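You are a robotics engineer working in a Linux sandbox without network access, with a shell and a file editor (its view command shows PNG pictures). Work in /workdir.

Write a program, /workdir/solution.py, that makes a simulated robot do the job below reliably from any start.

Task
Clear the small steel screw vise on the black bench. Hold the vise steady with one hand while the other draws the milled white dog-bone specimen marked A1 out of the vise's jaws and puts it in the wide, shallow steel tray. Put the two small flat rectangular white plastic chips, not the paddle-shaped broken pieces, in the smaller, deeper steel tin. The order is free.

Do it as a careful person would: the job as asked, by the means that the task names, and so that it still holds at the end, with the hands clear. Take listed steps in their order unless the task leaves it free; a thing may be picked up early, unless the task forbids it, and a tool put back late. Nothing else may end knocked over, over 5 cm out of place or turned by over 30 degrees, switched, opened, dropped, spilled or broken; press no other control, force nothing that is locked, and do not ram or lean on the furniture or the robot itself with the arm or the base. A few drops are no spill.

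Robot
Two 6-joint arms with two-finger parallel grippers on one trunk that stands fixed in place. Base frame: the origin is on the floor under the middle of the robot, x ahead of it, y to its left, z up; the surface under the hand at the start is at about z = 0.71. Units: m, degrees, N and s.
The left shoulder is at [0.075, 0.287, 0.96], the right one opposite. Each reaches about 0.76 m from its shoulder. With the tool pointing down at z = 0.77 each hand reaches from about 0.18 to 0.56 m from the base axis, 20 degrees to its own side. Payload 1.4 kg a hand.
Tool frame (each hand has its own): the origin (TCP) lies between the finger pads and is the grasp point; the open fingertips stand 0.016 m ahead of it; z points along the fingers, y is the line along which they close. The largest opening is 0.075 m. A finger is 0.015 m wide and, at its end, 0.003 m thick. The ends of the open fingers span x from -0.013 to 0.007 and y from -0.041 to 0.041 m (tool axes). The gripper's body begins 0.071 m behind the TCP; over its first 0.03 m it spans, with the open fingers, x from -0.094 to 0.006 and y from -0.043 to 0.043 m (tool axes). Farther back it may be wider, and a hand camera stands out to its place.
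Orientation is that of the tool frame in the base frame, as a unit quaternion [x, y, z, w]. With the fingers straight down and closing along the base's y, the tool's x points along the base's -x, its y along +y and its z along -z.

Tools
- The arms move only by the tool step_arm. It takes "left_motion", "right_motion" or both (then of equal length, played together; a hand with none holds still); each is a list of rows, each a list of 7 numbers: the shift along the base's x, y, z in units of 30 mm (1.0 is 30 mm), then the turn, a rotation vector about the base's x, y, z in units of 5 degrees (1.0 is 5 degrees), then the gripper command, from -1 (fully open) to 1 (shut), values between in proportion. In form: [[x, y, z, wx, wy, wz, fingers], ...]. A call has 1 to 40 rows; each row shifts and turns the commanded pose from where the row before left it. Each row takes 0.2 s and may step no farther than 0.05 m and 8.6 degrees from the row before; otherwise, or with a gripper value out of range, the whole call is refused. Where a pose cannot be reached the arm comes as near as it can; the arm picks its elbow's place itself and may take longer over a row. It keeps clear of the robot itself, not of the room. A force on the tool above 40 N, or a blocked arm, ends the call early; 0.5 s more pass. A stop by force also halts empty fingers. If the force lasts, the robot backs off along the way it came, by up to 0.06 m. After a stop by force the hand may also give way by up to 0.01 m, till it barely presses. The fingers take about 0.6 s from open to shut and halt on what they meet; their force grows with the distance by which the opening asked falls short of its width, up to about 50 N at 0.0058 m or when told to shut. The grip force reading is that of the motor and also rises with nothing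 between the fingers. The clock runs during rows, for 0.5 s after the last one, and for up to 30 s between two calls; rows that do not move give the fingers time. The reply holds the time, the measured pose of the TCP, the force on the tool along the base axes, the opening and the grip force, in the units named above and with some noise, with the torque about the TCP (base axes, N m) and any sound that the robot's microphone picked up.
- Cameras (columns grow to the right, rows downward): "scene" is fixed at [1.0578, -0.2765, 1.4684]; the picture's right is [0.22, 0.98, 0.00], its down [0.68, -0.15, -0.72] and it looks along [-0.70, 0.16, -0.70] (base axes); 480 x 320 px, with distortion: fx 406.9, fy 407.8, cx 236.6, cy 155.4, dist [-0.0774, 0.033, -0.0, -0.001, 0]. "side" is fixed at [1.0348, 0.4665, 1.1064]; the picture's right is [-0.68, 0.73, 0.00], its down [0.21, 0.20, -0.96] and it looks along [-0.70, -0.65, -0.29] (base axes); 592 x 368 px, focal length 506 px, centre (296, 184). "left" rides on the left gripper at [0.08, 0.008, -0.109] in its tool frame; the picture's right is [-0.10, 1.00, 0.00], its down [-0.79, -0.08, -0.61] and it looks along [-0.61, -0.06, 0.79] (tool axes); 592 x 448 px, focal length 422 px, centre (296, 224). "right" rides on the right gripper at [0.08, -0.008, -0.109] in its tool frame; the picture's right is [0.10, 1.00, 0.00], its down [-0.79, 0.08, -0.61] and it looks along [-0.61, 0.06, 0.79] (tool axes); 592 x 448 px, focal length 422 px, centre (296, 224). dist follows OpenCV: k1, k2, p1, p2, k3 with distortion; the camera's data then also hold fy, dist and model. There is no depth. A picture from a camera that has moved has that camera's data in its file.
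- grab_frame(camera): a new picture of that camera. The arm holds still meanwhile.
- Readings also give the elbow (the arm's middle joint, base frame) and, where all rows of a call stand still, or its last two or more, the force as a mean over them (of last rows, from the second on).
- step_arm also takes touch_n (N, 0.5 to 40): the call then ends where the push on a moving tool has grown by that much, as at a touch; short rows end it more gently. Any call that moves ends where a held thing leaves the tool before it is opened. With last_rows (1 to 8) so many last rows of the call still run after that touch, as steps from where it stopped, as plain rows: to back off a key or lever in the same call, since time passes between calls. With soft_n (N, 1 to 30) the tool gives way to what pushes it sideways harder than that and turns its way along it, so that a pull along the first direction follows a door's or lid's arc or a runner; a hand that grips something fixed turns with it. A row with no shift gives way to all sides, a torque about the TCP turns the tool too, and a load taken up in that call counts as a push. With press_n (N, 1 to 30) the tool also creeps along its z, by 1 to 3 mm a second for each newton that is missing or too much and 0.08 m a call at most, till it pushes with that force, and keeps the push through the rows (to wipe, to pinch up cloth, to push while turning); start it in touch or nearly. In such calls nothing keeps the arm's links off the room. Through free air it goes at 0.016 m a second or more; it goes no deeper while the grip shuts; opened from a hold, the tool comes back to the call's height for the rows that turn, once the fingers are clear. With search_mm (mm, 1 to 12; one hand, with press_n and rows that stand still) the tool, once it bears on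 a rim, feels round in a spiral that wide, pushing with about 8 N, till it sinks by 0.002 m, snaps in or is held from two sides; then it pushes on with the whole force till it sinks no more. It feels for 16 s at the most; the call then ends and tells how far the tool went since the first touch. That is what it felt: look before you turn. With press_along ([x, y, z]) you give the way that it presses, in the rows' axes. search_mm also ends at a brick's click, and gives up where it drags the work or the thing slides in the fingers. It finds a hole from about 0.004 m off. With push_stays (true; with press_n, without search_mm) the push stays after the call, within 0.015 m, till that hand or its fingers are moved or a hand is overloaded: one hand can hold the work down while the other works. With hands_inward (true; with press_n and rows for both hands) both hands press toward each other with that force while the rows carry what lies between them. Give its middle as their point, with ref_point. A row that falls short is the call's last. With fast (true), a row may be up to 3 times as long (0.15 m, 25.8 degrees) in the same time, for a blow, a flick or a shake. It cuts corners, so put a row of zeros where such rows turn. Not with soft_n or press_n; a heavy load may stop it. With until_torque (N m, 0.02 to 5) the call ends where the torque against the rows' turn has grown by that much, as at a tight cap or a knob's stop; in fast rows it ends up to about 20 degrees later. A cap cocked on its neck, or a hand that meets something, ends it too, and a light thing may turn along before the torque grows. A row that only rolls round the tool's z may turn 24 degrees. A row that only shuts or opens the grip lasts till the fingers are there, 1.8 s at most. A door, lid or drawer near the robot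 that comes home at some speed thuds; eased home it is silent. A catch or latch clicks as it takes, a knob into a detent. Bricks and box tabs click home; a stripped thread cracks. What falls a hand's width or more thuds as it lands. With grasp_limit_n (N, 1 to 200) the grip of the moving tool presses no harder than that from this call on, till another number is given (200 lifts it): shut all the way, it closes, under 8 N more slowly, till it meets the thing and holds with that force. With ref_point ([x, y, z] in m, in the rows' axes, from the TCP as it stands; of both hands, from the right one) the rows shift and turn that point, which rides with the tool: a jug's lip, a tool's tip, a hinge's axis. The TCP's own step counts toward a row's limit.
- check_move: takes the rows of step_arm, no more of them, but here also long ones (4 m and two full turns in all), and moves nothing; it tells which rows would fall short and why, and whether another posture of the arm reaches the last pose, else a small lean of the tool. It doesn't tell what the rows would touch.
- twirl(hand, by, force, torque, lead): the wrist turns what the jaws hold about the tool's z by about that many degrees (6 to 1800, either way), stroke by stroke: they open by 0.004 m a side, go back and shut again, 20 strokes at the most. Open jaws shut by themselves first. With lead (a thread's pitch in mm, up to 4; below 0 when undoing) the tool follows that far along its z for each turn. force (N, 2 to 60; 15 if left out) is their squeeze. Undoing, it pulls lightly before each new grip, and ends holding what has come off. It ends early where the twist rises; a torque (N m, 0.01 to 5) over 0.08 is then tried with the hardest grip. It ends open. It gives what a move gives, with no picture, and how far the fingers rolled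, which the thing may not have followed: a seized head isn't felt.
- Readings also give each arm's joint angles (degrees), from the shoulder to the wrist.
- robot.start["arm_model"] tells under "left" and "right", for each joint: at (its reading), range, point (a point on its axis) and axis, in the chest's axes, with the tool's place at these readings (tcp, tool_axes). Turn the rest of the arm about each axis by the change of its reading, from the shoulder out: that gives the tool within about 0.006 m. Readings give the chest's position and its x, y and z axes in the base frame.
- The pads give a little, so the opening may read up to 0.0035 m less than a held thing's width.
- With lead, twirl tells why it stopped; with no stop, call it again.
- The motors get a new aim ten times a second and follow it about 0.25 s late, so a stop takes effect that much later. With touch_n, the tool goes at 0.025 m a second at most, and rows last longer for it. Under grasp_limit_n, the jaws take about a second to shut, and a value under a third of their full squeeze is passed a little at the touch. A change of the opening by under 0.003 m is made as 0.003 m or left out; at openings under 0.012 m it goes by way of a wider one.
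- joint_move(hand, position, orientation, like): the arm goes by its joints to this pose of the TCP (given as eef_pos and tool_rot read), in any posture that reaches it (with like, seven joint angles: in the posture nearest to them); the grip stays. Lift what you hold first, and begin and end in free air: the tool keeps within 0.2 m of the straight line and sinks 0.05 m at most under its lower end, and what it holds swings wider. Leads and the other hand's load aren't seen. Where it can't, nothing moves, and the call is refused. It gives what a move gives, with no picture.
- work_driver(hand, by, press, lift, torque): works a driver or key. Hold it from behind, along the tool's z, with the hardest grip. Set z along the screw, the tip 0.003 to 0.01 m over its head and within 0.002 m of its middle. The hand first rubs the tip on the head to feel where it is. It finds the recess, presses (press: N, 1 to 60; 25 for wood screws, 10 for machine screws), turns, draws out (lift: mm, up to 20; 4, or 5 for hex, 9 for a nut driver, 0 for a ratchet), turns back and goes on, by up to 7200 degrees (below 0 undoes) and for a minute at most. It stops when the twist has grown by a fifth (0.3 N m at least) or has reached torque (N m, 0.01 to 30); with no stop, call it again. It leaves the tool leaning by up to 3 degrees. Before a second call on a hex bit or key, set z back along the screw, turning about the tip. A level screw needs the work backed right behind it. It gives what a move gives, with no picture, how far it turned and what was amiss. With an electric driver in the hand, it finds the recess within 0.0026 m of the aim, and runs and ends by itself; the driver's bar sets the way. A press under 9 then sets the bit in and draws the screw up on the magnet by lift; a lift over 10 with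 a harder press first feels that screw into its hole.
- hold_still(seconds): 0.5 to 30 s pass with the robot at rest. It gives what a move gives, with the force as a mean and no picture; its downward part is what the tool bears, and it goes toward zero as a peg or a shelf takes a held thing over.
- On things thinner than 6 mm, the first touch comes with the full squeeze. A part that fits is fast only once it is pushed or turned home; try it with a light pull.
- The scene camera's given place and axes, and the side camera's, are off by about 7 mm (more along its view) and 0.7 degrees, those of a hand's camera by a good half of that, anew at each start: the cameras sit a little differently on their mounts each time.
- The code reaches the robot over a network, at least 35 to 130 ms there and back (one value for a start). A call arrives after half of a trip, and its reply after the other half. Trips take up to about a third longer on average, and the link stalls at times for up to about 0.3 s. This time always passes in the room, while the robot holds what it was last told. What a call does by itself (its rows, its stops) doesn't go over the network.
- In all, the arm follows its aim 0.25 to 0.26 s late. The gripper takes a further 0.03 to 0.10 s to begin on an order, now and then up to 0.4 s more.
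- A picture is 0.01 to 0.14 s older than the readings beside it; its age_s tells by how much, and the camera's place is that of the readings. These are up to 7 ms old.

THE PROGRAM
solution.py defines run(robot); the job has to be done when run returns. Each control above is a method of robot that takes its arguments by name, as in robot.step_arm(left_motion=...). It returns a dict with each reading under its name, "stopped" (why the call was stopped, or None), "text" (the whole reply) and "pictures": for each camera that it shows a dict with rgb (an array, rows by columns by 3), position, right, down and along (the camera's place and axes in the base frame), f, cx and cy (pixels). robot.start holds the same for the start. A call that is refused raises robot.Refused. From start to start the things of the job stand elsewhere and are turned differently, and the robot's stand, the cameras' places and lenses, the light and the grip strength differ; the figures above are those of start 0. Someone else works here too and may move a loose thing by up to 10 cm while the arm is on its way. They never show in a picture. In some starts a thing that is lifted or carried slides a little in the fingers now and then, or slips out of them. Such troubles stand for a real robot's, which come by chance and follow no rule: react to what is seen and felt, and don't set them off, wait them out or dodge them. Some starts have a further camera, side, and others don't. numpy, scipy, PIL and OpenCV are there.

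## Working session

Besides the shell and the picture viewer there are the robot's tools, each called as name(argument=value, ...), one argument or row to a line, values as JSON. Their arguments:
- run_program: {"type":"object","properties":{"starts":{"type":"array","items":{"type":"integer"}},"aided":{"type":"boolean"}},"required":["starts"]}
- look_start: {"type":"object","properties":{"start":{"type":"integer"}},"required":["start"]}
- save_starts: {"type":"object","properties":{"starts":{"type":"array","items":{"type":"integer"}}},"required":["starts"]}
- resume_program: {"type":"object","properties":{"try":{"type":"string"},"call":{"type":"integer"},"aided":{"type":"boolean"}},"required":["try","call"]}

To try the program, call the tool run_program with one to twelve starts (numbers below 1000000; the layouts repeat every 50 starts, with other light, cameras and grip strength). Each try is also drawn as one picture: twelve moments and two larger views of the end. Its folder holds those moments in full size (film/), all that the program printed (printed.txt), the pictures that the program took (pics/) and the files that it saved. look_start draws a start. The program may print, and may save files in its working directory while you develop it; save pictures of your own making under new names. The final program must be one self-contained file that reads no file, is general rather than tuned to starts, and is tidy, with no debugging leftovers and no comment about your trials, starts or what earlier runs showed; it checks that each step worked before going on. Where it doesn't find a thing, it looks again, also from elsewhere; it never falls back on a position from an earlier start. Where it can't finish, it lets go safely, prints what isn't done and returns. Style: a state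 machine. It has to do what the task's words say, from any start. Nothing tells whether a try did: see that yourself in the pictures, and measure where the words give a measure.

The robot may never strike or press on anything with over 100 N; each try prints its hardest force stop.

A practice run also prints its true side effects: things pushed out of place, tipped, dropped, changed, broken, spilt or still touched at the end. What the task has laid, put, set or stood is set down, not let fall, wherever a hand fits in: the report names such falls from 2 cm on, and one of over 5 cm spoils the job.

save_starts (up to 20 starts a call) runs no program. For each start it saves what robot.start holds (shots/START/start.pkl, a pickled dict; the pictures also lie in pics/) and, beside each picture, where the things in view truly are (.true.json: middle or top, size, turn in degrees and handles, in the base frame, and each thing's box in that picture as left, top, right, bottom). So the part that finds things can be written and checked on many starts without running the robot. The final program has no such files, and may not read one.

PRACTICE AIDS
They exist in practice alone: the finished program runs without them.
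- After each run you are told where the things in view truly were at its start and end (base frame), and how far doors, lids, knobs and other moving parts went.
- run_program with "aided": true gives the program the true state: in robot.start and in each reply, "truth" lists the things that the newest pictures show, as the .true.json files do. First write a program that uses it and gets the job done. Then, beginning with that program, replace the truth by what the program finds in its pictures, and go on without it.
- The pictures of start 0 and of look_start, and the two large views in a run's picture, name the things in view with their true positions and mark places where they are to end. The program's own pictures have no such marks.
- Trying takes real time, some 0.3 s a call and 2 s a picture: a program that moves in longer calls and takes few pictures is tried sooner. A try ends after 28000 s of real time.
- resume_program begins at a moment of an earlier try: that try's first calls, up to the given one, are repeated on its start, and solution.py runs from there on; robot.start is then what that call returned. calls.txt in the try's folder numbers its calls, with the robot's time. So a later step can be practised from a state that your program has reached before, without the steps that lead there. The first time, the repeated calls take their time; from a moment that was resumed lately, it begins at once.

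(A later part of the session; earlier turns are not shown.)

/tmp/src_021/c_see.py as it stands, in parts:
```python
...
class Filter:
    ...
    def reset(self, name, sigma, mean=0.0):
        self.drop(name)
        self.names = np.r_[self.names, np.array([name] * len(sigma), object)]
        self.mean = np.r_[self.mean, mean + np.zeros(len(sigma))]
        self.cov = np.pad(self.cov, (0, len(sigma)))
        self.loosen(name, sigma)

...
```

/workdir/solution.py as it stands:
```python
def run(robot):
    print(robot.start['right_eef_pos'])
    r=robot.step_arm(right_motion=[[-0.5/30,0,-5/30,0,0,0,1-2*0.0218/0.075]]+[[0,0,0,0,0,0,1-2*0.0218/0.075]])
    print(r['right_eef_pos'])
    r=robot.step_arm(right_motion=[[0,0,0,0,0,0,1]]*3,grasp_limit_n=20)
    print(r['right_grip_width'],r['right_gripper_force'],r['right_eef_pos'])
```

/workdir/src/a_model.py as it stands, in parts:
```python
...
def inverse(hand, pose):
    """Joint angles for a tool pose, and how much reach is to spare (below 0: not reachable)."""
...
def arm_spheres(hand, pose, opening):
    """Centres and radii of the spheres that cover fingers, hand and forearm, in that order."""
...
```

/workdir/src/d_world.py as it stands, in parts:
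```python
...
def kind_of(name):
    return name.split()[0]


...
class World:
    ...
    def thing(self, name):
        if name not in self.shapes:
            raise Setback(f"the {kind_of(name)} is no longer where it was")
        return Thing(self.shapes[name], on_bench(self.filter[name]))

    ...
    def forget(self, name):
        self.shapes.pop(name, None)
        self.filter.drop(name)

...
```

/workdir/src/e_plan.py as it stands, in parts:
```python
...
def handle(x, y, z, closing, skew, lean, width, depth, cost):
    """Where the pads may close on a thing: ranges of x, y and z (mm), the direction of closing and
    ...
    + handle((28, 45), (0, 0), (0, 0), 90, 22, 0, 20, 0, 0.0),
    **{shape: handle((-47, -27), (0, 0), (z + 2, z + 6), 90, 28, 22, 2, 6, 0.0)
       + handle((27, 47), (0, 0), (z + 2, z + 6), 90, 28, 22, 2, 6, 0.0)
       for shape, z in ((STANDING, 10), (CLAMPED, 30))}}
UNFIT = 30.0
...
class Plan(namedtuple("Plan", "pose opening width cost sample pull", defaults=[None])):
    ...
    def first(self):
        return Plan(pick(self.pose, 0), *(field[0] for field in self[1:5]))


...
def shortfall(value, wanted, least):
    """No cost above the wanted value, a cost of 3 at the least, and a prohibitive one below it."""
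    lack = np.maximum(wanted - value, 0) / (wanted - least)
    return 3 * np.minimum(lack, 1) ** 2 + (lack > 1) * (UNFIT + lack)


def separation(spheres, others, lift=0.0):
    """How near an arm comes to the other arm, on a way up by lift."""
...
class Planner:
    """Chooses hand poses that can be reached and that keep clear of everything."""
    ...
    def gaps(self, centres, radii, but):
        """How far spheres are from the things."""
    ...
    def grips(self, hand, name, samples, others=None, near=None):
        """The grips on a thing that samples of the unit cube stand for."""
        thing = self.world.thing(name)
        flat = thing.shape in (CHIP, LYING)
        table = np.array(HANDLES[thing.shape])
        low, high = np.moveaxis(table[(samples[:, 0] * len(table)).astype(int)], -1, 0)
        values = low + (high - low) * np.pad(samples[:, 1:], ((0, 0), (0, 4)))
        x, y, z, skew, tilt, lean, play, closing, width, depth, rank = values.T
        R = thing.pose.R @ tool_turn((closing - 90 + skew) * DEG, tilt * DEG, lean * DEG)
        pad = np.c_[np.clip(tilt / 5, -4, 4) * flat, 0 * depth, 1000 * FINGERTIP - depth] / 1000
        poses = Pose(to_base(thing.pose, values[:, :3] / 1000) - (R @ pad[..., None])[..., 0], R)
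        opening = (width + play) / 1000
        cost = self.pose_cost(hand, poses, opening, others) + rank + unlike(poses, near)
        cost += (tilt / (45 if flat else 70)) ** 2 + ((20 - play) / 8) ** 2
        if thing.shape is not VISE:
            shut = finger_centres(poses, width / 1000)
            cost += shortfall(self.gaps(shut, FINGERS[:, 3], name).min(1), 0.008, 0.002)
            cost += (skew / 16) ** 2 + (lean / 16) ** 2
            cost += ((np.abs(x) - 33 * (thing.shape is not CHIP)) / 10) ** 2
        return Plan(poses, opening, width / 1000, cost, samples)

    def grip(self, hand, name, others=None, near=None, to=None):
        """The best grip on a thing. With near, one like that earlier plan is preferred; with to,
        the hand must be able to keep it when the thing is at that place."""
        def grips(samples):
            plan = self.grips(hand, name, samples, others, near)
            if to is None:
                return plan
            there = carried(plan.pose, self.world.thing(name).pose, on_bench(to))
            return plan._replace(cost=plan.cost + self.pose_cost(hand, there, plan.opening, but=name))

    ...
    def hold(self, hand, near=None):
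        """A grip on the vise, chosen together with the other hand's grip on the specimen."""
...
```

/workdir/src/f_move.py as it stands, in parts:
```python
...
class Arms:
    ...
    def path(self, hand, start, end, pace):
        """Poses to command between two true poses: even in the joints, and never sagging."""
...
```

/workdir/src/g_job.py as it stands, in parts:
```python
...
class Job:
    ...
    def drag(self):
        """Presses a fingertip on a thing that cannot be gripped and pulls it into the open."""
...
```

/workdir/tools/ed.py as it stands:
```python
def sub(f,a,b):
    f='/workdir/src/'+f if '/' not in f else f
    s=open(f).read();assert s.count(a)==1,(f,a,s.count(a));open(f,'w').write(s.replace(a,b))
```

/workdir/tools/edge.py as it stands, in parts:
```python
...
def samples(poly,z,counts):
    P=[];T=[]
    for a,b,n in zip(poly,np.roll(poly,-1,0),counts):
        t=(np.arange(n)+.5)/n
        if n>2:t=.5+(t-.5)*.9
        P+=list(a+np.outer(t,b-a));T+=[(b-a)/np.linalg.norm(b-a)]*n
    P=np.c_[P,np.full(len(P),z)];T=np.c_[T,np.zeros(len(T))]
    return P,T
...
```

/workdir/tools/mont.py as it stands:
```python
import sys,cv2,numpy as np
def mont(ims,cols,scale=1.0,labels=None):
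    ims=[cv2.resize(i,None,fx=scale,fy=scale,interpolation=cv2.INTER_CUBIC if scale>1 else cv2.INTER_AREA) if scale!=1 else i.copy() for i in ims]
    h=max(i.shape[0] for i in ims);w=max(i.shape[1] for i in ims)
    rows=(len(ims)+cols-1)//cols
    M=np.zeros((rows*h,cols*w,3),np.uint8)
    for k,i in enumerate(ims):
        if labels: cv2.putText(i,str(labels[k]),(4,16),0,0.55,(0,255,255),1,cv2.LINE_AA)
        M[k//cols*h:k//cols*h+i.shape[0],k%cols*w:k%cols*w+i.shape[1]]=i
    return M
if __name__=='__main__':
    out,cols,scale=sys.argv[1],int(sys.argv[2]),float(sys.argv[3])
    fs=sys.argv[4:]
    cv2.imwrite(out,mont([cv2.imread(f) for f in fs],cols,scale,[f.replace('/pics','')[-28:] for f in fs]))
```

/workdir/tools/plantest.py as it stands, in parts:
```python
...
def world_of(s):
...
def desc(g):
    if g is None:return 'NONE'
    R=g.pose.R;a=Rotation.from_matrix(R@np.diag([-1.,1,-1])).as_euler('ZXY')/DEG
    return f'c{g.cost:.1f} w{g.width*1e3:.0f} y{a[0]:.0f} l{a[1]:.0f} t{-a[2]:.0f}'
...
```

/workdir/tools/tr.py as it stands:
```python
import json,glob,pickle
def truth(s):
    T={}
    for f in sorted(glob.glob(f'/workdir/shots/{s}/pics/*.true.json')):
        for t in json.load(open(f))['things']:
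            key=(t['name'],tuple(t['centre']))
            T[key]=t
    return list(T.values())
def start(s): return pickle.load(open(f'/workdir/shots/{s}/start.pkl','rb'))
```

resume_program(
  try="024_start24",
  call=63,
)

```text
start 24: the program ran to its end; ended at 125 s after 2 calls; force stops 0; side effects: lower grip is still touched; specimen is still touched; picture: runs/029_start24/film.png
truly, at the start (base frame, m): lower grip middle [0.607, -0.053, 0.732], turned -90.0 degrees; dog-bone specimen middle [0.694, -0.051, 0.721], turned -94.0 degrees; steel sample tray middle [0.518, -0.394, 0.727], turned -52.0 degrees; plastic offcut middle [0.497, 0.042, 0.712], turned -144.0 degrees; scrap tin middle [0.618, 0.323, 0.735], turned -56.0 degrees; plastic offcut middle [0.549, 0.16, 0.712], turned -116.0 degrees; lower grip jaw middle [0.63, -0.038, 0.739], slid to 0.002 (shut 0.0, open 0.006); lower grip clamp screw middle [0.629, 0.027, 0.74], turned to 480.0 degrees (shut 0.0, open 1320.0)
truly, at the end (base frame, m): lower grip middle [0.607, -0.052, 0.733], turned -93.0 degrees; dog-bone specimen middle [0.695, -0.046, 0.72], turned -72.0 degrees; steel sample tray middle [0.518, -0.394, 0.727], turned -52.0 degrees; plastic offcut middle [0.497, 0.042, 0.712], turned -144.0 degrees; scrap tin middle [0.618, 0.323, 0.735], turned -56.0 degrees; plastic offcut middle [0.549, 0.16, 0.712], turned -116.0 degrees; aluminium strip middle [0.72, -0.046, 0.711], turned -90.0 degrees; lower grip jaw middle [0.631, -0.039, 0.739], slid to 0.002 (shut 0.0, open 0.006); first strip end middle [0.72, -0.096, 0.711], turned to 0.0 degrees (shut 0.0, open 90.0); specimen half middle [0.743, -0.03, 0.721], turned -72.0 degrees; aluminium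 strip middle [0.751, -0.031, 0.711], turned -90.0 degrees; second strip end middle [0.751, -0.081, 0.711], turned to 0.0 degrees (shut 0.0, open 90.0); spent specimen piece middle [0.715, 0.025, 0.711], turned 180.0 degrees; lower grip clamp screw middle [0.633, 0.026, 0.74], turned to 480.0 degrees (shut 0.0, open 1320.0); aluminium strip middle [0.788, -0.043, 0.711], turned -90.0 degrees; spent specimen piece middle [0.75, 0.035, 0.711], turned 5.0 degrees
truly, parts that move: lower grip jaw slides from 0 (shut) to 6 (open) mm: 2 at the start, 2 to 2 on the way, 2 at the end; lower grip clamp screw turns from 0 (shut) to 1320 (open) degrees: 480 at the start, 480 to 480 on the way, 480 at the end; first strip end turns from 0 (shut) to 90 (open) degrees: 0 at the start, 0 to 0 on the way, 0 at the end; second strip end turns from 0 (shut) to 90 (open) degrees: 0 at the start, 0 to 0 on the way, 0 at the end
[0.6856, -0.0504, 0.7249]
[0.6863, -0.0499, 0.7247]
0.0012 59.2 [0.6864, -0.0504, 0.7221]
```

```bash
cd /workdir && cp /tmp/sol_024.py solution.py; grep -c "STATE drag" runs/*/dev.txt 2>/dev/null | grep -v ":0"; python3 tools/sum.py 024_start5 | cut -c1-200 | head -30; python3 tools/sum.py 024_start27 | cut -c1-330
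```

```text
runs/015_start21/dev.txt:1
runs/015_start25/dev.txt:7
runs/015_start3/dev.txt:1
runs/016_start21/dev.txt:1
runs/016_start25/dev.txt:1
runs/016_start3/dev.txt:1
runs/020_start3/dev.txt:1
runs/024_start24/dev.txt:7
runs/024_start27/dev.txt:1
runs/024_start5/dev.txt:8
024_start5 p3Lv p4Lv p5Lv p6Lvs p8Lv4nc p9Lvnc p10Ln p11Lvsn p12Rv20s21n23c20 p13Rvsnc p14Rvsn p16Rc9t p17Rs4n5c4t p18Rvsnct p19Rvst4 
  drag specl#38 p20Lv6s7 p21Rv4n5cs 
  drag specl#65 p22Lvs p23Rvncs 
  drag specl#91 p24Ls 
  take chipl#114 p25Lv4n5c4 (531 83 16.2 y10 l0 t14) s1.1/1.1/1.0 w18 o38 c0.1 sp29 d(1 0 -1) w17.3 g17 put chipl#132 p26Ln5 p27Lv4ns p28Ln p29L p30Ln p31Lvns4 p32Lv4t4 p33Lvns p34Lt p35Lvts p36Lv4n p
  drag specl#294 p96Lv4s4 p97Rv5n6s 
  drag specl#319 p98Lvs p99Rvn p100Rvn p101Rvn p102Lvns 
  drag specl#353 p103Lv p104Lvs p105Lvnt5s p106Ln4 p107L p108Ln p109Lvns p110Lvt p111Lvns p112Lt p113Lvs p114Lvn p115Ln p116Ln p117Ln p118Lvns p119Lvts p120Ln p121Lv p122Lvs p123Lvnts p124Lvnt4s p125L
  drag specl#523 p174Lv4s4 p175Rv7n7 p176Rvn p177Rvn p178Lvs 
  drag specl#554 p179Lv p180Lvs 
  check_vise specl#585 p181Lv 
  return_vise specr#587 p182Rvn (590 7 37.9 y51 l1 t38) s1.2/1.2/1.1 w26 o46 c0.5 sp27 d(0 0 -1) w27.7 g17 
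  check_vise specr#607 p183Ltvs 
  finish specr#610
024_start27 p3Lv p4Lv p5Lvc p6Lvs p8Lc6s4nc p9Lcsnc p10Lvcnc p11Lvsn p12Rv11c20s10n27c21 p13Rvcsn p14Rvcsn p16Rs10t p17Rs11t5 p18Rs7n9c9t4 p19Rt 
  hold_vise specr#38 p20Lv (581 50 46.8 y0 l-9 t55) s1.3/1.2/1.2 w9 o19 c8.5 sp124 d(-3 2 -5) w8.7 g34 
  take specr#52 p21R p22Rs8 (653 -4 22.8 y10 l17 t44) s1.6/1.9/1.9 w2 o22 c4.1 sp20 d(3 -1 1) w1.7 g21 put specr#74 p23Rt5 
  take chipl#96 p24Ln4c6 (470 111 16.0 y-129 l0 t-2) s1.2/1.2/1.2 w30 o50 c0.6 sp53 d(0 0 -1) w29.3 g17 put chipl#116 p25Ln 
  take chipl#133 p26Lnt4 !!the chip is no longer where it was!! p27Lv5nc 
  take chipl#142 p28Lnt6 !!the chip is no longer where it was!! p29Lvnc 
  drag chipl#151 p30Lvnc p31Lv4nc 
  take chipl#173 p32Lvnc (538 88 16.3 y-25 l0 t16) s1.1/1.1/1.1 w18 o38 c0.1 sp36 d(3 -1 1) w17.1 g18 put chipl#191 p33Lvn 
  check_vise chipl#208 p34Lv 
  finish chipl#210
```

```bash
cd /workdir && python3 tools/mont.py v/a.png 2 1.3 runs/024_start5/o13.jpg runs/024_start5/o21.jpg runs/024_start5/o23.jpg runs/024_start5/o178.jpg; grep -E "PLAN drag left|PLAN drag right|STATE drag" runs/024_start5/dev.txt | head -14 | cut -c1-150; awk '/STATE drag/{n++} n==1' runs/024_start5/dev.txt | sed -n 6,24p | cut -c1-130
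```

```text
   PLAN drag right specimen (698 32 15.4 y-3 l48 t55) s1.9/2.3/2.0 w[-13. -54.] o0 c49.8 sp15 2.0s
   PLAN drag left specimen (694 40 20.7 y-15 l-2 t51) s2.1/2.2/1.7 w[-8. 69.] o0 c16.6 sp7 1.9s
STATE drag specimen left #38
   PLAN drag left specimen (681 47 21.1 y-11 l-7 t47) s1.9/2.2/1.6 w[ 4. 68.] o0 c13.6 sp13 2.2s
   PLAN drag left specimen (681 44 21.2 y-10 l-6 t47) s1.4/1.3/1.2 w[-7. 75.] o0 c13.2 sp12 1.7s
   PLAN drag right specimen (694 30 17.1 y1 l37 t56) s1.5/2.0/1.7 w[ 10. -37.] o0 c49.9 sp14 2.0s
   PLAN drag left specimen (691 40 20.8 y-30 l6 t50) s1.5/1.5/1.2 w[ 4. 33.] o0 c14.0 sp9 1.7s
STATE drag specimen left #65
   PLAN drag left specimen (690 41 20.8 y-31 l5 t50) s1.5/1.5/1.2 w[ 4. 33.] o0 c14.0 sp10 1.7s
   PLAN drag left specimen (690 42 20.9 y-30 l4 t50) s1.3/1.2/1.1 w[-3. 33.] o0 c14.2 sp10 1.8s
   PLAN drag right specimen (667 26 19.2 y-11 l28 t49) s1.4/1.7/1.6 w[ 10. -67.] o0 c51.2 sp20 2.0s
   PLAN drag left specimen (693 46 19.2 y-4 l-30 t47) s1.5/1.6/1.1 w[-33.  54.] o0 c12.1 sp19 2.1s
STATE drag specimen left #91
   PLAN drag left specimen (693 46 19.2 y-4 l-30 t47) s1.5/1.6/1.1 w[-33.  54.] o0 c12.1 sp19 2.1s
      #42 100s l n6 d[  3.1  -0.8 -73.1] -> (682 47 66.4 y-11 l-7 t47) w0.0 g38 F[ 5. -2.  0.]  
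      #43 101s l n3 d[-1.5 -0.1  4.7] -> (677 49 57.4 y-11 l-7 t46) w0.0 g37 F[ 8. -4. -2.]  
   PIC 20 #44 left vise[608 22 3]i6e(1 25 3) specimenL[721 37 179]i7e(1 29 1) -tin -chip 1 -tray  0.2s
   PLAN drag left specimen (681 44 21.2 y-10 l-6 t47) s1.4/1.3/1.2 w[-7. 75.] o0 c13.2 sp12 1.7s
      #45 104s l n3 d[ 3.2 -6.5 17. ] -> (683 44 74.8 y-11 l-6 t48) w0.0 g38 F[-7.  4.  0.]  
      #46 105s l n2 d[ -1.6   0.2 -15.1] -> (684 43 70.6 y-10 l-7 t48) w0.0 g37 F[ 4. -2.  1.]  
      #47 106s l n2 d[ -2.9   0.8 -15.2] -> (680 45 54.6 y-10 l-6 t47) w0.0 g38 F[ 4. -2.  0.]  
      #48 107s l n2 d[  1.3  -1.  -13.3] -> (682 45 44.5 y-10 l-6 t48) w0.0 g38 F[ 1. -1. -0.]  
      #49 108s l n2 d[-0.5 -0.5 -9.4] -> (681 44 33.3 y-10 l-6 t47) w0.0 g38 F[-15.   6.   4.]  
      #50 109s l n2 d[-0.  -0.2 -4.8] -> (682 43 30.5 y-10 l-6 t48) w0.0 g38 F[-8.  4.  2.]  
      #51 110s l n2 d[-1.2  1.  -4.1] -> (680 44 22.9 y-10 l-6 t47) w0.0 g38 F[ 3. -1.  0.]  
      #52 111s l n2 d[ 1.   0.5 -3.9] -> (679 45 21.1 y-10 l-6 t47) w0.0 g37 F[-3.  2.  3.]  
      #53 112s l n2 d[ 1.5 -0.4 -3.9] -> (682 43 19.2 y-10 l-6 t48) w0.0 g38 F[-5.  2.  3.]  
      #54 113s l n2 d[-1.2  0.7 -4.1] -> (685 42 16.7 y-10 l-7 t49) w0.0 g37 F[ 8. -4. -1.]  
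      #55 114s l n2 d[-3.8  1.8 -0.4] -> (683 43 16.6 y-10 l-7 t48) w0.0 g38 F[ 9. -5. -0.]  
      #56 116s l n2 d[-2.1  0.8 -4.3] -> (678 45 16.4 y-10 l-6 t47) w0.0 g38 F[-13.   6.   3.]  
      #57 116s l n2 d[ 2.6 -1.1 -3.8] -> (681 44 15.7 y-10 l-6 t47) w0.0 g37 F[-8.  4.  3.]  
      #58 118s l n2 d[ 0.3 -0.2 -4. ] -> (683 43 15.4 y-10 l-6 t48) w0.0 g38 F[-9.  4.  3.]  
      #59 122s l n19 d[-4.2 77.3  0.1] -> (679 96 13.2 y-13 l-8 t50) w0.0 g38 F[ 4. -4.  1.]  
```

View /workdir/v/a.png

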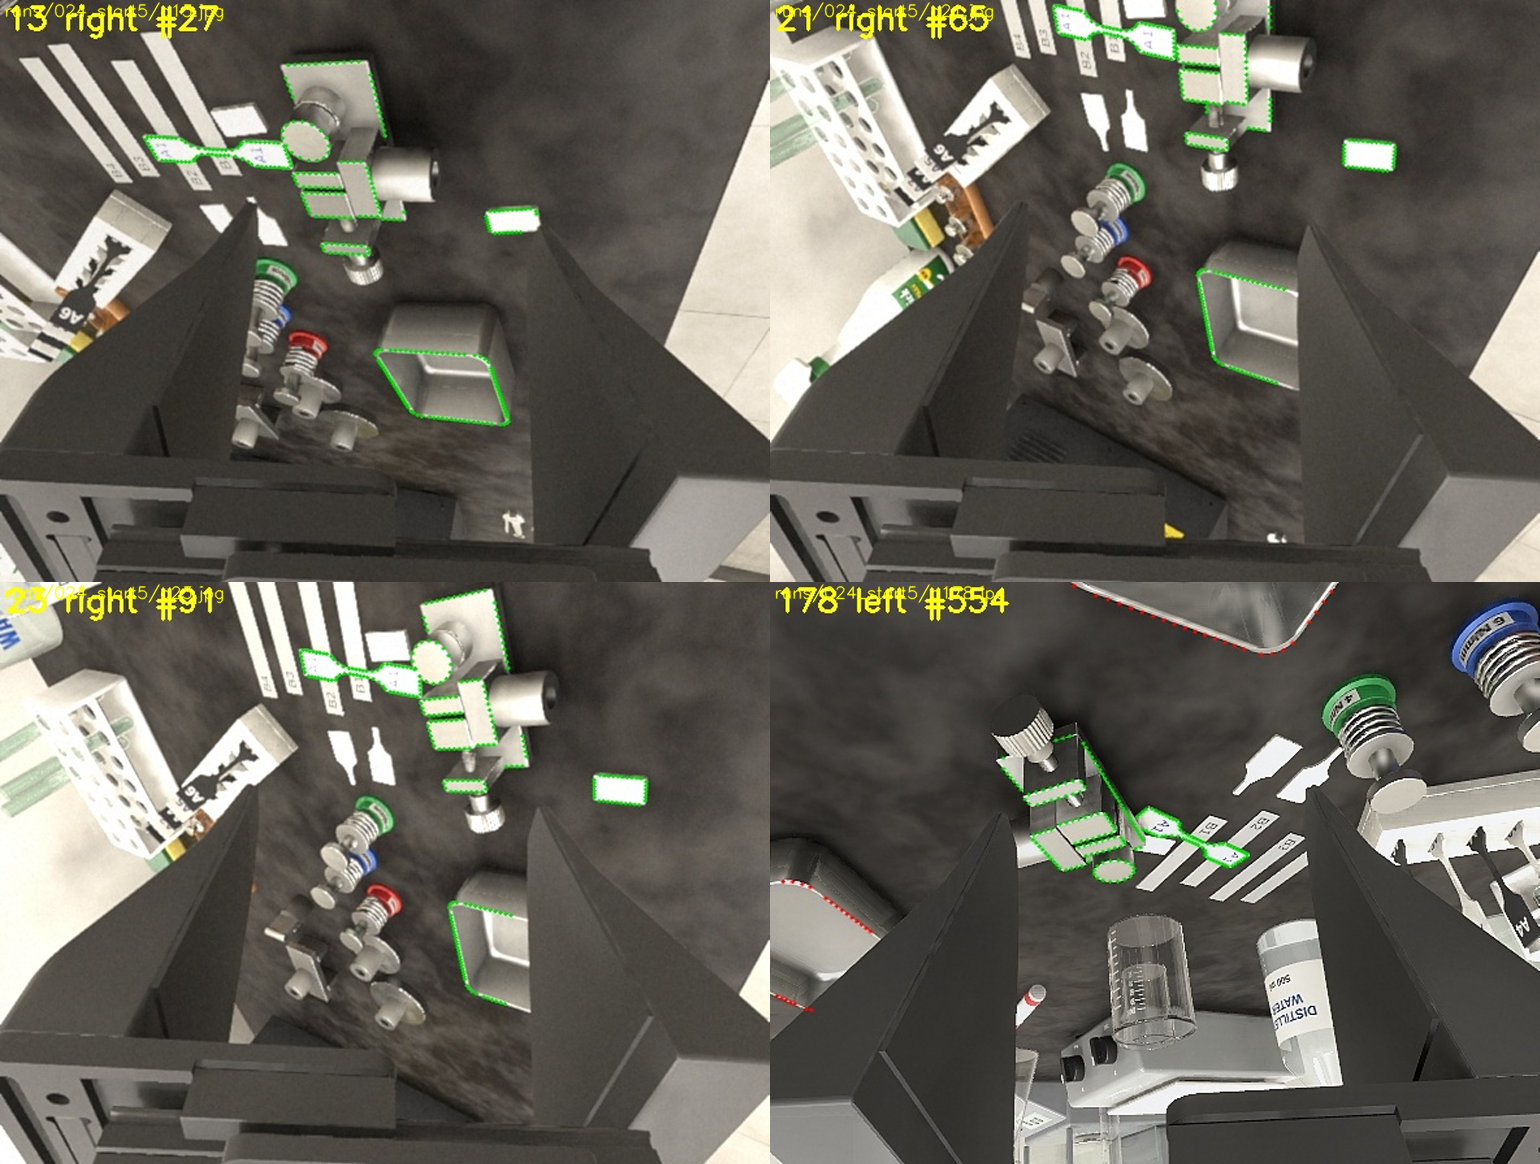

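```bash
cd /workdir && cat > /tmp/m.py <<'E'
import sys;sys.argv=['']
exec(open('/workdir/tools/plantest.py').read().split("if __name__")[0])
for s in (5,24):
    w=world_of(s)
    if s==24:
        w.shapes['specimen']=LYING;w.filter.reset('specimen',[1e-3]*3,np.array([.714,-.027,18*DEG]))
    print(s,{n:np.round(w.filter[n],3).tolist() for n in w.shapes})
    P=Planner(w);P.crowded_from=.707
    home=w.filter['vise'].copy()
    for sh in ((0,0),(-.04,0),(-.03,.03),(-.08,0),(-.06,.06),(-.06,-.06),(0,.08),(0,-.08),(-.15,0),(-.3,0)):
        w.filter.reset('vise',[1e-3]*3,home+[*sh,0])
        out=str(sh)
        for n in w.shapes:
            if kind_of(n) in('chip','specimen') and w.filter[n][0]>.65:
                for h in HANDS:
                    g=P.grip(h,n);out+=f' | {n[0]}{h[0]} '+desc(g)+f' sp{inverse(h,g.pose)[1]*1e3:.0f}'
        print(out,flush=True)
E
python3 /tmp/m.py; python3 - <<'E'
import sys;sys.path.insert(0,'/workdir/tools')
from tr import truth
import numpy as np
for t in truth(5):
    if t['name'] in('plastic offcut','dog-bone specimen','specimen half'):print(t['name'],t['centre'],t.get('yaw'),t.get('tilt'))
E
```

```text
5 {'vise': [0.607, -0.003, 0.0], 'specimen': [0.694, -0.016, 4.677], 'tray': [0.504, -0.206, -0.908], 'chip 1': [0.534, 0.06, 0.14], 'tin': [0.586, 0.215, 1.693], 'chip 2': [0.692, -0.015, 0.122]}
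(0, 0) | sl c339.1 w20 y-76 l0 t62 sp-38 | sr c338.2 w20 y70 l0 t62 sp-14 | cl c111.2 w18 y-8 l0 t62 sp11 | cr c77.1 w18 y18 l0 t48 sp7
(-0.04, 0) | sl c339.1 w20 y-74 l0 t62 sp-32 | sr c338.2 w20 y70 l0 t62 sp-14 | cl c107.9 w18 y-3 l0 t62 sp17 | cr c76.3 w18 y20 l0 t48 sp9
(-0.03, 0.03) | sl c339.1 w20 y-74 l0 t62 sp-32 | sr c338.2 w20 y70 l0 t62 sp-14 | cl c108.6 w18 y-8 l0 t61 sp18 | cr c76.0 w18 y16 l0 t48 sp8
(-0.08, 0) | sl c339.1 w20 y-74 l0 t62 sp-32 | sr c338.2 w20 y70 l0 t62 sp-14 | cl c107.9 w18 y-3 l0 t62 sp17 | cr c76.6 w18 y25 l-0 t49 sp10
(-0.06, 0.06) | sl c339.1 w20 y-74 l0 t62 sp-32 | sr c338.2 w20 y70 l0 t62 sp-14 | cl c107.9 w18 y-3 l0 t62 sp17 | cr c76.5 w18 y19 l0 t48 sp8
(-0.06, -0.06) | sl c339.1 w20 y-74 l0 t62 sp-32 | sr c338.2 w20 y70 l0 t62 sp-14 | cl c107.9 w18 y-3 l0 t62 sp17 | cr c106.3 w18 y6 l0 t55 sp20
(0, 0.08) | sl c339.2 w20 y-76 l0 t61 sp-39 | sr c338.2 w20 y70 l0 t62 sp-14 | cl c107.9 w18 y-3 l0 t62 sp17 | cr c76.0 w18 y16 l0 t48 sp8
(0, -0.08) | sl c339.1 w20 y-74 l0 t62 sp-32 | sr c338.9 w20 y80 l0 t62 sp-46 | cl c111.2 w18 y-9 l0 t61 sp18 | cr c77.5 w18 y17 l0 t48 sp8
(-0.15, 0) | sl c339.1 w20 y-74 l0 t62 sp-32 | sr c338.2 w20 y70 l0 t62 sp-14 | cl c107.9 w18 y-3 l0 t62 sp17 | cr c76.0 w18 y16 l0 t48 sp8
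(-0.3, 0) | sl c339.1 w20 y-74 l0 t62 sp-32 | sr c338.2 w20 y70 l0 t62 sp-14 | cl c107.9 w18 y-3 l0 t62 sp17 | cr c76.1 w18 y17 l0 t48 sp8
24 {'vise': [0.607, -0.053, 0.0], 'specimen': [0.714, -0.027, 0.314], 'tray': [0.518, -0.394, -0.908], 'chip 1': [0.497, 0.042, -2.513], 'tin': [0.618, 0.323, -0.977], 'chip 2': [0.549, 0.16, -2.025]}
(0, 0) | sl c339.1 w20 y7 l0 t62 sp-49 | sr c72.7 w20 y16 l0 t47 sp16
(-0.04, 0) | sl c41.7 w20 y-4 l0 t62 sp12 | sr c2.8 w20 y21 l0 t47 sp19
(-0.03, 0.03) | sl c42.4 w20 y-4 l0 t62 sp8 | sr c2.9 w20 y19 l0 t47 sp15
(-0.08, 0) | sl c41.7 w20 y-4 l0 t62 sp12 | sr c4.8 w20 y37 l0 t47 sp17
(-0.06, 0.06) | sl c41.7 w20 y-4 l0 t62 sp12 | sr c2.6 w20 y20 l0 t46 sp16
(-0.06, -0.06) | sl c41.7 w20 y-4 l0 t62 sp12 | sr c5.2 w20 y10 l0 t45 sp15
(0, 0.08) | sl c114.6 w20 y-1 l0 t62 sp9 | sr c4.1 w20 y28 l0 t46 sp15
(0, -0.08) | sl c114.4 w20 y-1 l0 t62 sp9 | sr c6.6 w20 y18 l0 t46 sp6
(-0.15, 0) | sl c41.7 w20 y-4 l0 t62 sp12 | sr c2.6 w20 y20 l0 t46 sp16
(-0.3, 0) | sl c41.7 w20 y-4 l0 t62 sp12 | sr c2.6 w20 y20 l0 t46 sp16
dog-bone specimen [0.695, 0.009, 0.713] 178.0 90
plastic offcut [0.534, 0.06, 0.712] 8.0 0
plastic offcut [0.692, -0.015, 0.712] 7.0 0
```

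```bash
cd /workdir && cat > /tmp/m.py <<'E'
import sys;sys.argv=['']
exec(open('/workdir/tools/plantest.py').read().split("if __name__")[0])
w=world_of(5);w.filter.reset('specimen',[1e-3]*3,np.array([.720,.008,-2*DEG]))
P=Planner(w);P.crowded_from=.707
home=w.filter['vise'].copy()
for n in ('specimen','chip 2'):
    for sh in ((0,0),(-.04,0),(-.08,0),(-.06,.06),(-.06,-.06),(-.12,0),(-.3,0)):
        w.filter.reset('vise',[1e-3]*3,home+[*sh,0])
        out=str(sh)
        for h in HANDS:
            g=P.grip(h,n);out+=f' | {n[0]}{h[0]} '+desc(g)+f' sp{inverse(h,g.pose)[1]*1e3:.0f}'
        for h in HANDS:
            g=P.drag(h,n);out+=f' | drag {h[0]} '+desc(g)
        print(out,flush=True)
    w.forget('specimen')
E
python3 /tmp/m.py
```

```text
(0, 0) | sl c108.6 w20 y-11 l0 t53 sp15 | sr c109.3 w20 y8 l0 t59 sp16 | drag l c18.7 w0 y-16 l-6 t49 | drag r c51.2 w0 y57 l-35 t60
(-0.04, 0) | sl c9.9 w20 y-24 l-0 t47 sp10 | sr c42.8 w20 y-2 l0 t61 sp18 | drag l c13.4 w0 y-11 l-23 t46 | drag r c16.2 w0 y18 l17 t50
(-0.08, 0) | sl c40.5 w20 y-20 l0 t53 sp28 | sr c42.9 w20 y-2 l0 t61 sp18 | drag l c13.6 w0 y-103 l47 t28 | drag r c14.3 w0 y82 l-42 t39
(-0.06, 0.06) | sl c40.9 w20 y-24 l0 t58 sp42 | sr c42.8 w20 y-2 l0 t61 sp18 | drag l c13.9 w0 y50 l-44 t38 | drag r c14.3 w0 y-59 l43 t17
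(-0.06, -0.06) | sl c9.9 w20 y-24 l0 t47 sp10 | sr c42.8 w20 y-2 l0 t61 sp18 | drag l c13.0 w0 y88 l-39 t-18 | drag r c15.2 w0 y-44 l50 t33
(-0.12, 0) | sl c40.6 w20 y-24 l0 t54 sp32 | sr c42.8 w20 y-2 l0 t61 sp19 | drag l c13.0 w0 y56 l-46 t20 | drag r c13.2 w0 y78 l-38 t42
(-0.3, 0) | sl c9.9 w20 y-24 l0 t47 sp10 | sr c42.8 w20 y-2 l0 t61 sp19 | drag l c11.8 w0 y12 l-26 t45 | drag r c13.2 w0 y76 l-35 t41
(0, 0) | cl c111.2 w18 y-8 l0 t62 sp11 | cr c77.1 w18 y18 l0 t48 sp6 | drag l c48.3 w0 y-10 l-25 t56 | drag r c12.3 w0 y-15 l39 t34
(-0.04, 0) | cl c39.2 w18 y-7 l0 t61 sp17 | cr c6.6 w18 y17 l0 t48 sp8 | drag l c15.0 w0 y34 l-47 t24 | drag r c11.5 w0 y-48 l46 t16
(-0.08, 0) | cl c39.2 w18 y-8 l0 t61 sp17 | cr c7.1 w18 y24 l0 t49 sp11 | drag l c13.0 w0 y52 l-45 t24 | drag r c10.7 w0 y87 l-38 t31
(-0.06, 0.06) | cl c39.2 w18 y-7 l0 t61 sp18 | cr c6.6 w18 y17 l0 t48 sp8 | drag l c12.5 w0 y18 l-40 t41 | drag r c10.6 w0 y84 l-37 t32
(-0.06, -0.06) | cl c39.2 w18 y-7 l0 t61 sp18 | cr c36.9 w18 y9 l0 t56 sp22 | drag l c12.9 w0 y56 l-46 t17 | drag r c11.6 w0 y93 l-37 t36
(-0.12, 0) | cl c39.2 w18 y-7 l0 t61 sp18 | cr c36.7 w18 y13 l0 t54 sp20 | drag l c11.6 w0 y49 l-46 t24 | drag r c10.6 w0 y93 l-39 t30
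(-0.3, 0) | cl c39.2 w18 y-8 l0 t61 sp18 | cr c6.6 w18 y17 l0 t48 sp8 | drag l c11.1 w0 y16 l-36 t44 | drag r c10.1 w0 y-12 l28 t45
```

```bash
cd /workdir && cp -r src /tmp/src_024 && cat tools/ed.py && python3 - <<'E'
exec(open('/workdir/tools/ed.py').read())
sub('e_plan.py','''    **{shape: handle((-47, -27), (0, 0), (z + 2, z + 6), 90, 28, 22, 2, 6, 0.0)
       + handle((27, 47), (0, 0), (z + 2, z + 6), 90, 28, 22, 2, 6, 0.0)''','''    **{shape: handle((-47, -27), (0, 0), (z - 1, z + 6), 90, 28, 22, 2, 6, 0.0)
       + handle((27, 47), (0, 0), (z - 1, z + 6), 90, 28, 22, 2, 6, 0.0)''')
sub('e_plan.py','(lack > 1) * (UNFIT + lack)','(lack > 1) * (UNFIT + 10 * lack)')
sub('e_plan.py','''            cost += ((np.abs(x) - 33 * (thing.shape is not CHIP)) / 10) ** 2
''','''            cost += ((np.abs(x) - 33 * (thing.shape is not CHIP)) / 10) ** 2
        if thing.shape.upright:
            # The foot of a thing on edge can kick out from under fingers that pinch it high up.
            cost += (1 + (skew / 10) ** 2) * 2 * samples[:, 3] ** 2
''')
E
cat > /tmp/m.py <<'E'
import sys;A=sys.argv[1:];sys.argv=['']
exec(open('/workdir/tools/plantest.py').read().split("if __name__")[0])
for s in map(int,A):
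    w=world_of(s);P=Planner(w);P.crowded_from=w.filter['vise'][0]+.1;out=f'{s} V{w.filter["vise"][:2]} S{w.filter["specimen"][2]/DEG:.0f}'
    for hand in('right','left'):
        h=P.hold(OTHER[hand]);o=arm_spheres(OTHER[hand],h.pose,h.opening)
        near=P.grips(hand,'specimen',h.sample[None,8:]).first()
        d=P.grip(hand,'specimen',o,near);a,r=arm_spheres(hand,d.pose,d.opening)
        out+=f' | {hand[0]} '+desc(d)+f' z{9+7*d.sample[3]:.1f} x{-47+20*d.sample[1]:.0f} sp{inverse(hand,d.pose)[1]*1e3:.0f} cam{(a[FINGER_COUNT:,2]-r[FINGER_COUNT:]-BENCH).min()*1e3:.0f} gap{P.gaps(a,r,"specimen").min()*1e3:.1f} hold '+desc(h)+f' ap{separation((a,r),o,.12)*1e3:.0f}'
        if h.cost<10:break
    print(out,flush=True)
E
python3 /tmp/m.py 0 1 2 3 7 8 & python3 /tmp/m.py 15 23 24 27 29; wait
```

```text
def sub(f,a,b):
    f='/workdir/src/'+f if '/' not in f else f
    s=open(f).read();assert s.count(a)==1,(f,a,s.count(a));open(f,'w').write(s.replace(a,b))
0 V[ 0.557 -0.053] S-5 | r c3.7 w2 y-0 l12 t34 z10.4 x-33 sp22 cam46 gap10.2 hold c6.5 w30 y88 l-4 t-38 ap19
15 V[ 0.507 -0.003] S-5 | r c2.9 w2 y6 l11 t32 z10.0 x-34 sp37 cam50 gap13.0 hold c7.7 w9 y-3 l-10 t54 ap23
1 V[ 0.507 -0.003] S-5 | r c2.3 w2 y-2 l9 t31 z10.9 x-33 sp29 cam53 gap12.8 hold c3.2 w30 y90 l-1 t-43 ap22
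23 V[0.607 0.047] S-4 | r c111.0 w2 y9 l22 t56 z16.0 x-27 sp5 cam-6 gap-0.1 hold c117.2 w9 y-4 l-10 t56 ap24 | l c10.9 w2 y-21 l-12 t47 z11.8 x-27 sp8 cam13 gap4.6 hold c13.2 w26 y1 l29 t39 ap17
2 V[ 0.557 -0.003] S-5 | r c3.9 w2 y3 l12 t40 z10.9 x-32 sp19 cam32 gap6.8 hold c4.7 w30 y90 l-1 t-42 ap22
24 V[ 0.607 -0.053] S-4 | r c7.9 w2 y5 l13 t45 z12.3 x-27 sp11 cam19 gap7.5 hold c12.8 w9 y-5 l-8 t56 ap19 | l c157.6 w2 y-20 l-22 t57 z15.8 x-32 sp5 cam-8 gap-4.1 hold c160.1 w26 y-2 l33 t48 ap11
3 V[0.557 0.047] S-4 | r c7.2 w2 y5 l15 t45 z13.1 x-28 sp13 cam20 gap6.9 hold c8.0 w30 y89 l-2 t-41 ap25
27 V[ 0.557 -0.003] S-4 | r c4.4 w2 y4 l11 t40 z11.1 x-32 sp20 cam32 gap7.2 hold c7.9 w30 y-93 l3 t60 ap18
7 V[ 0.557 -0.053] S-4 | r c2.9 w2 y0 l9 t35 z10.0 x-35 sp24 cam42 gap7.9 hold c4.6 w30 y88 l-4 t-41 ap19
29 V[0.557 0.047] S-4 | r c7.2 w2 y6 l16 t45 z12.5 x-29 sp12 cam21 gap7.4 hold c7.9 w30 y91 l-1 t-41 ap26
8 V[0.557 0.047] S-4 | r c7.4 w2 y6 l15 t45 z12.7 x-28 sp13 cam19 gap7.7 hold c8.1 w30 y89 l-3 t-41 ap25
```

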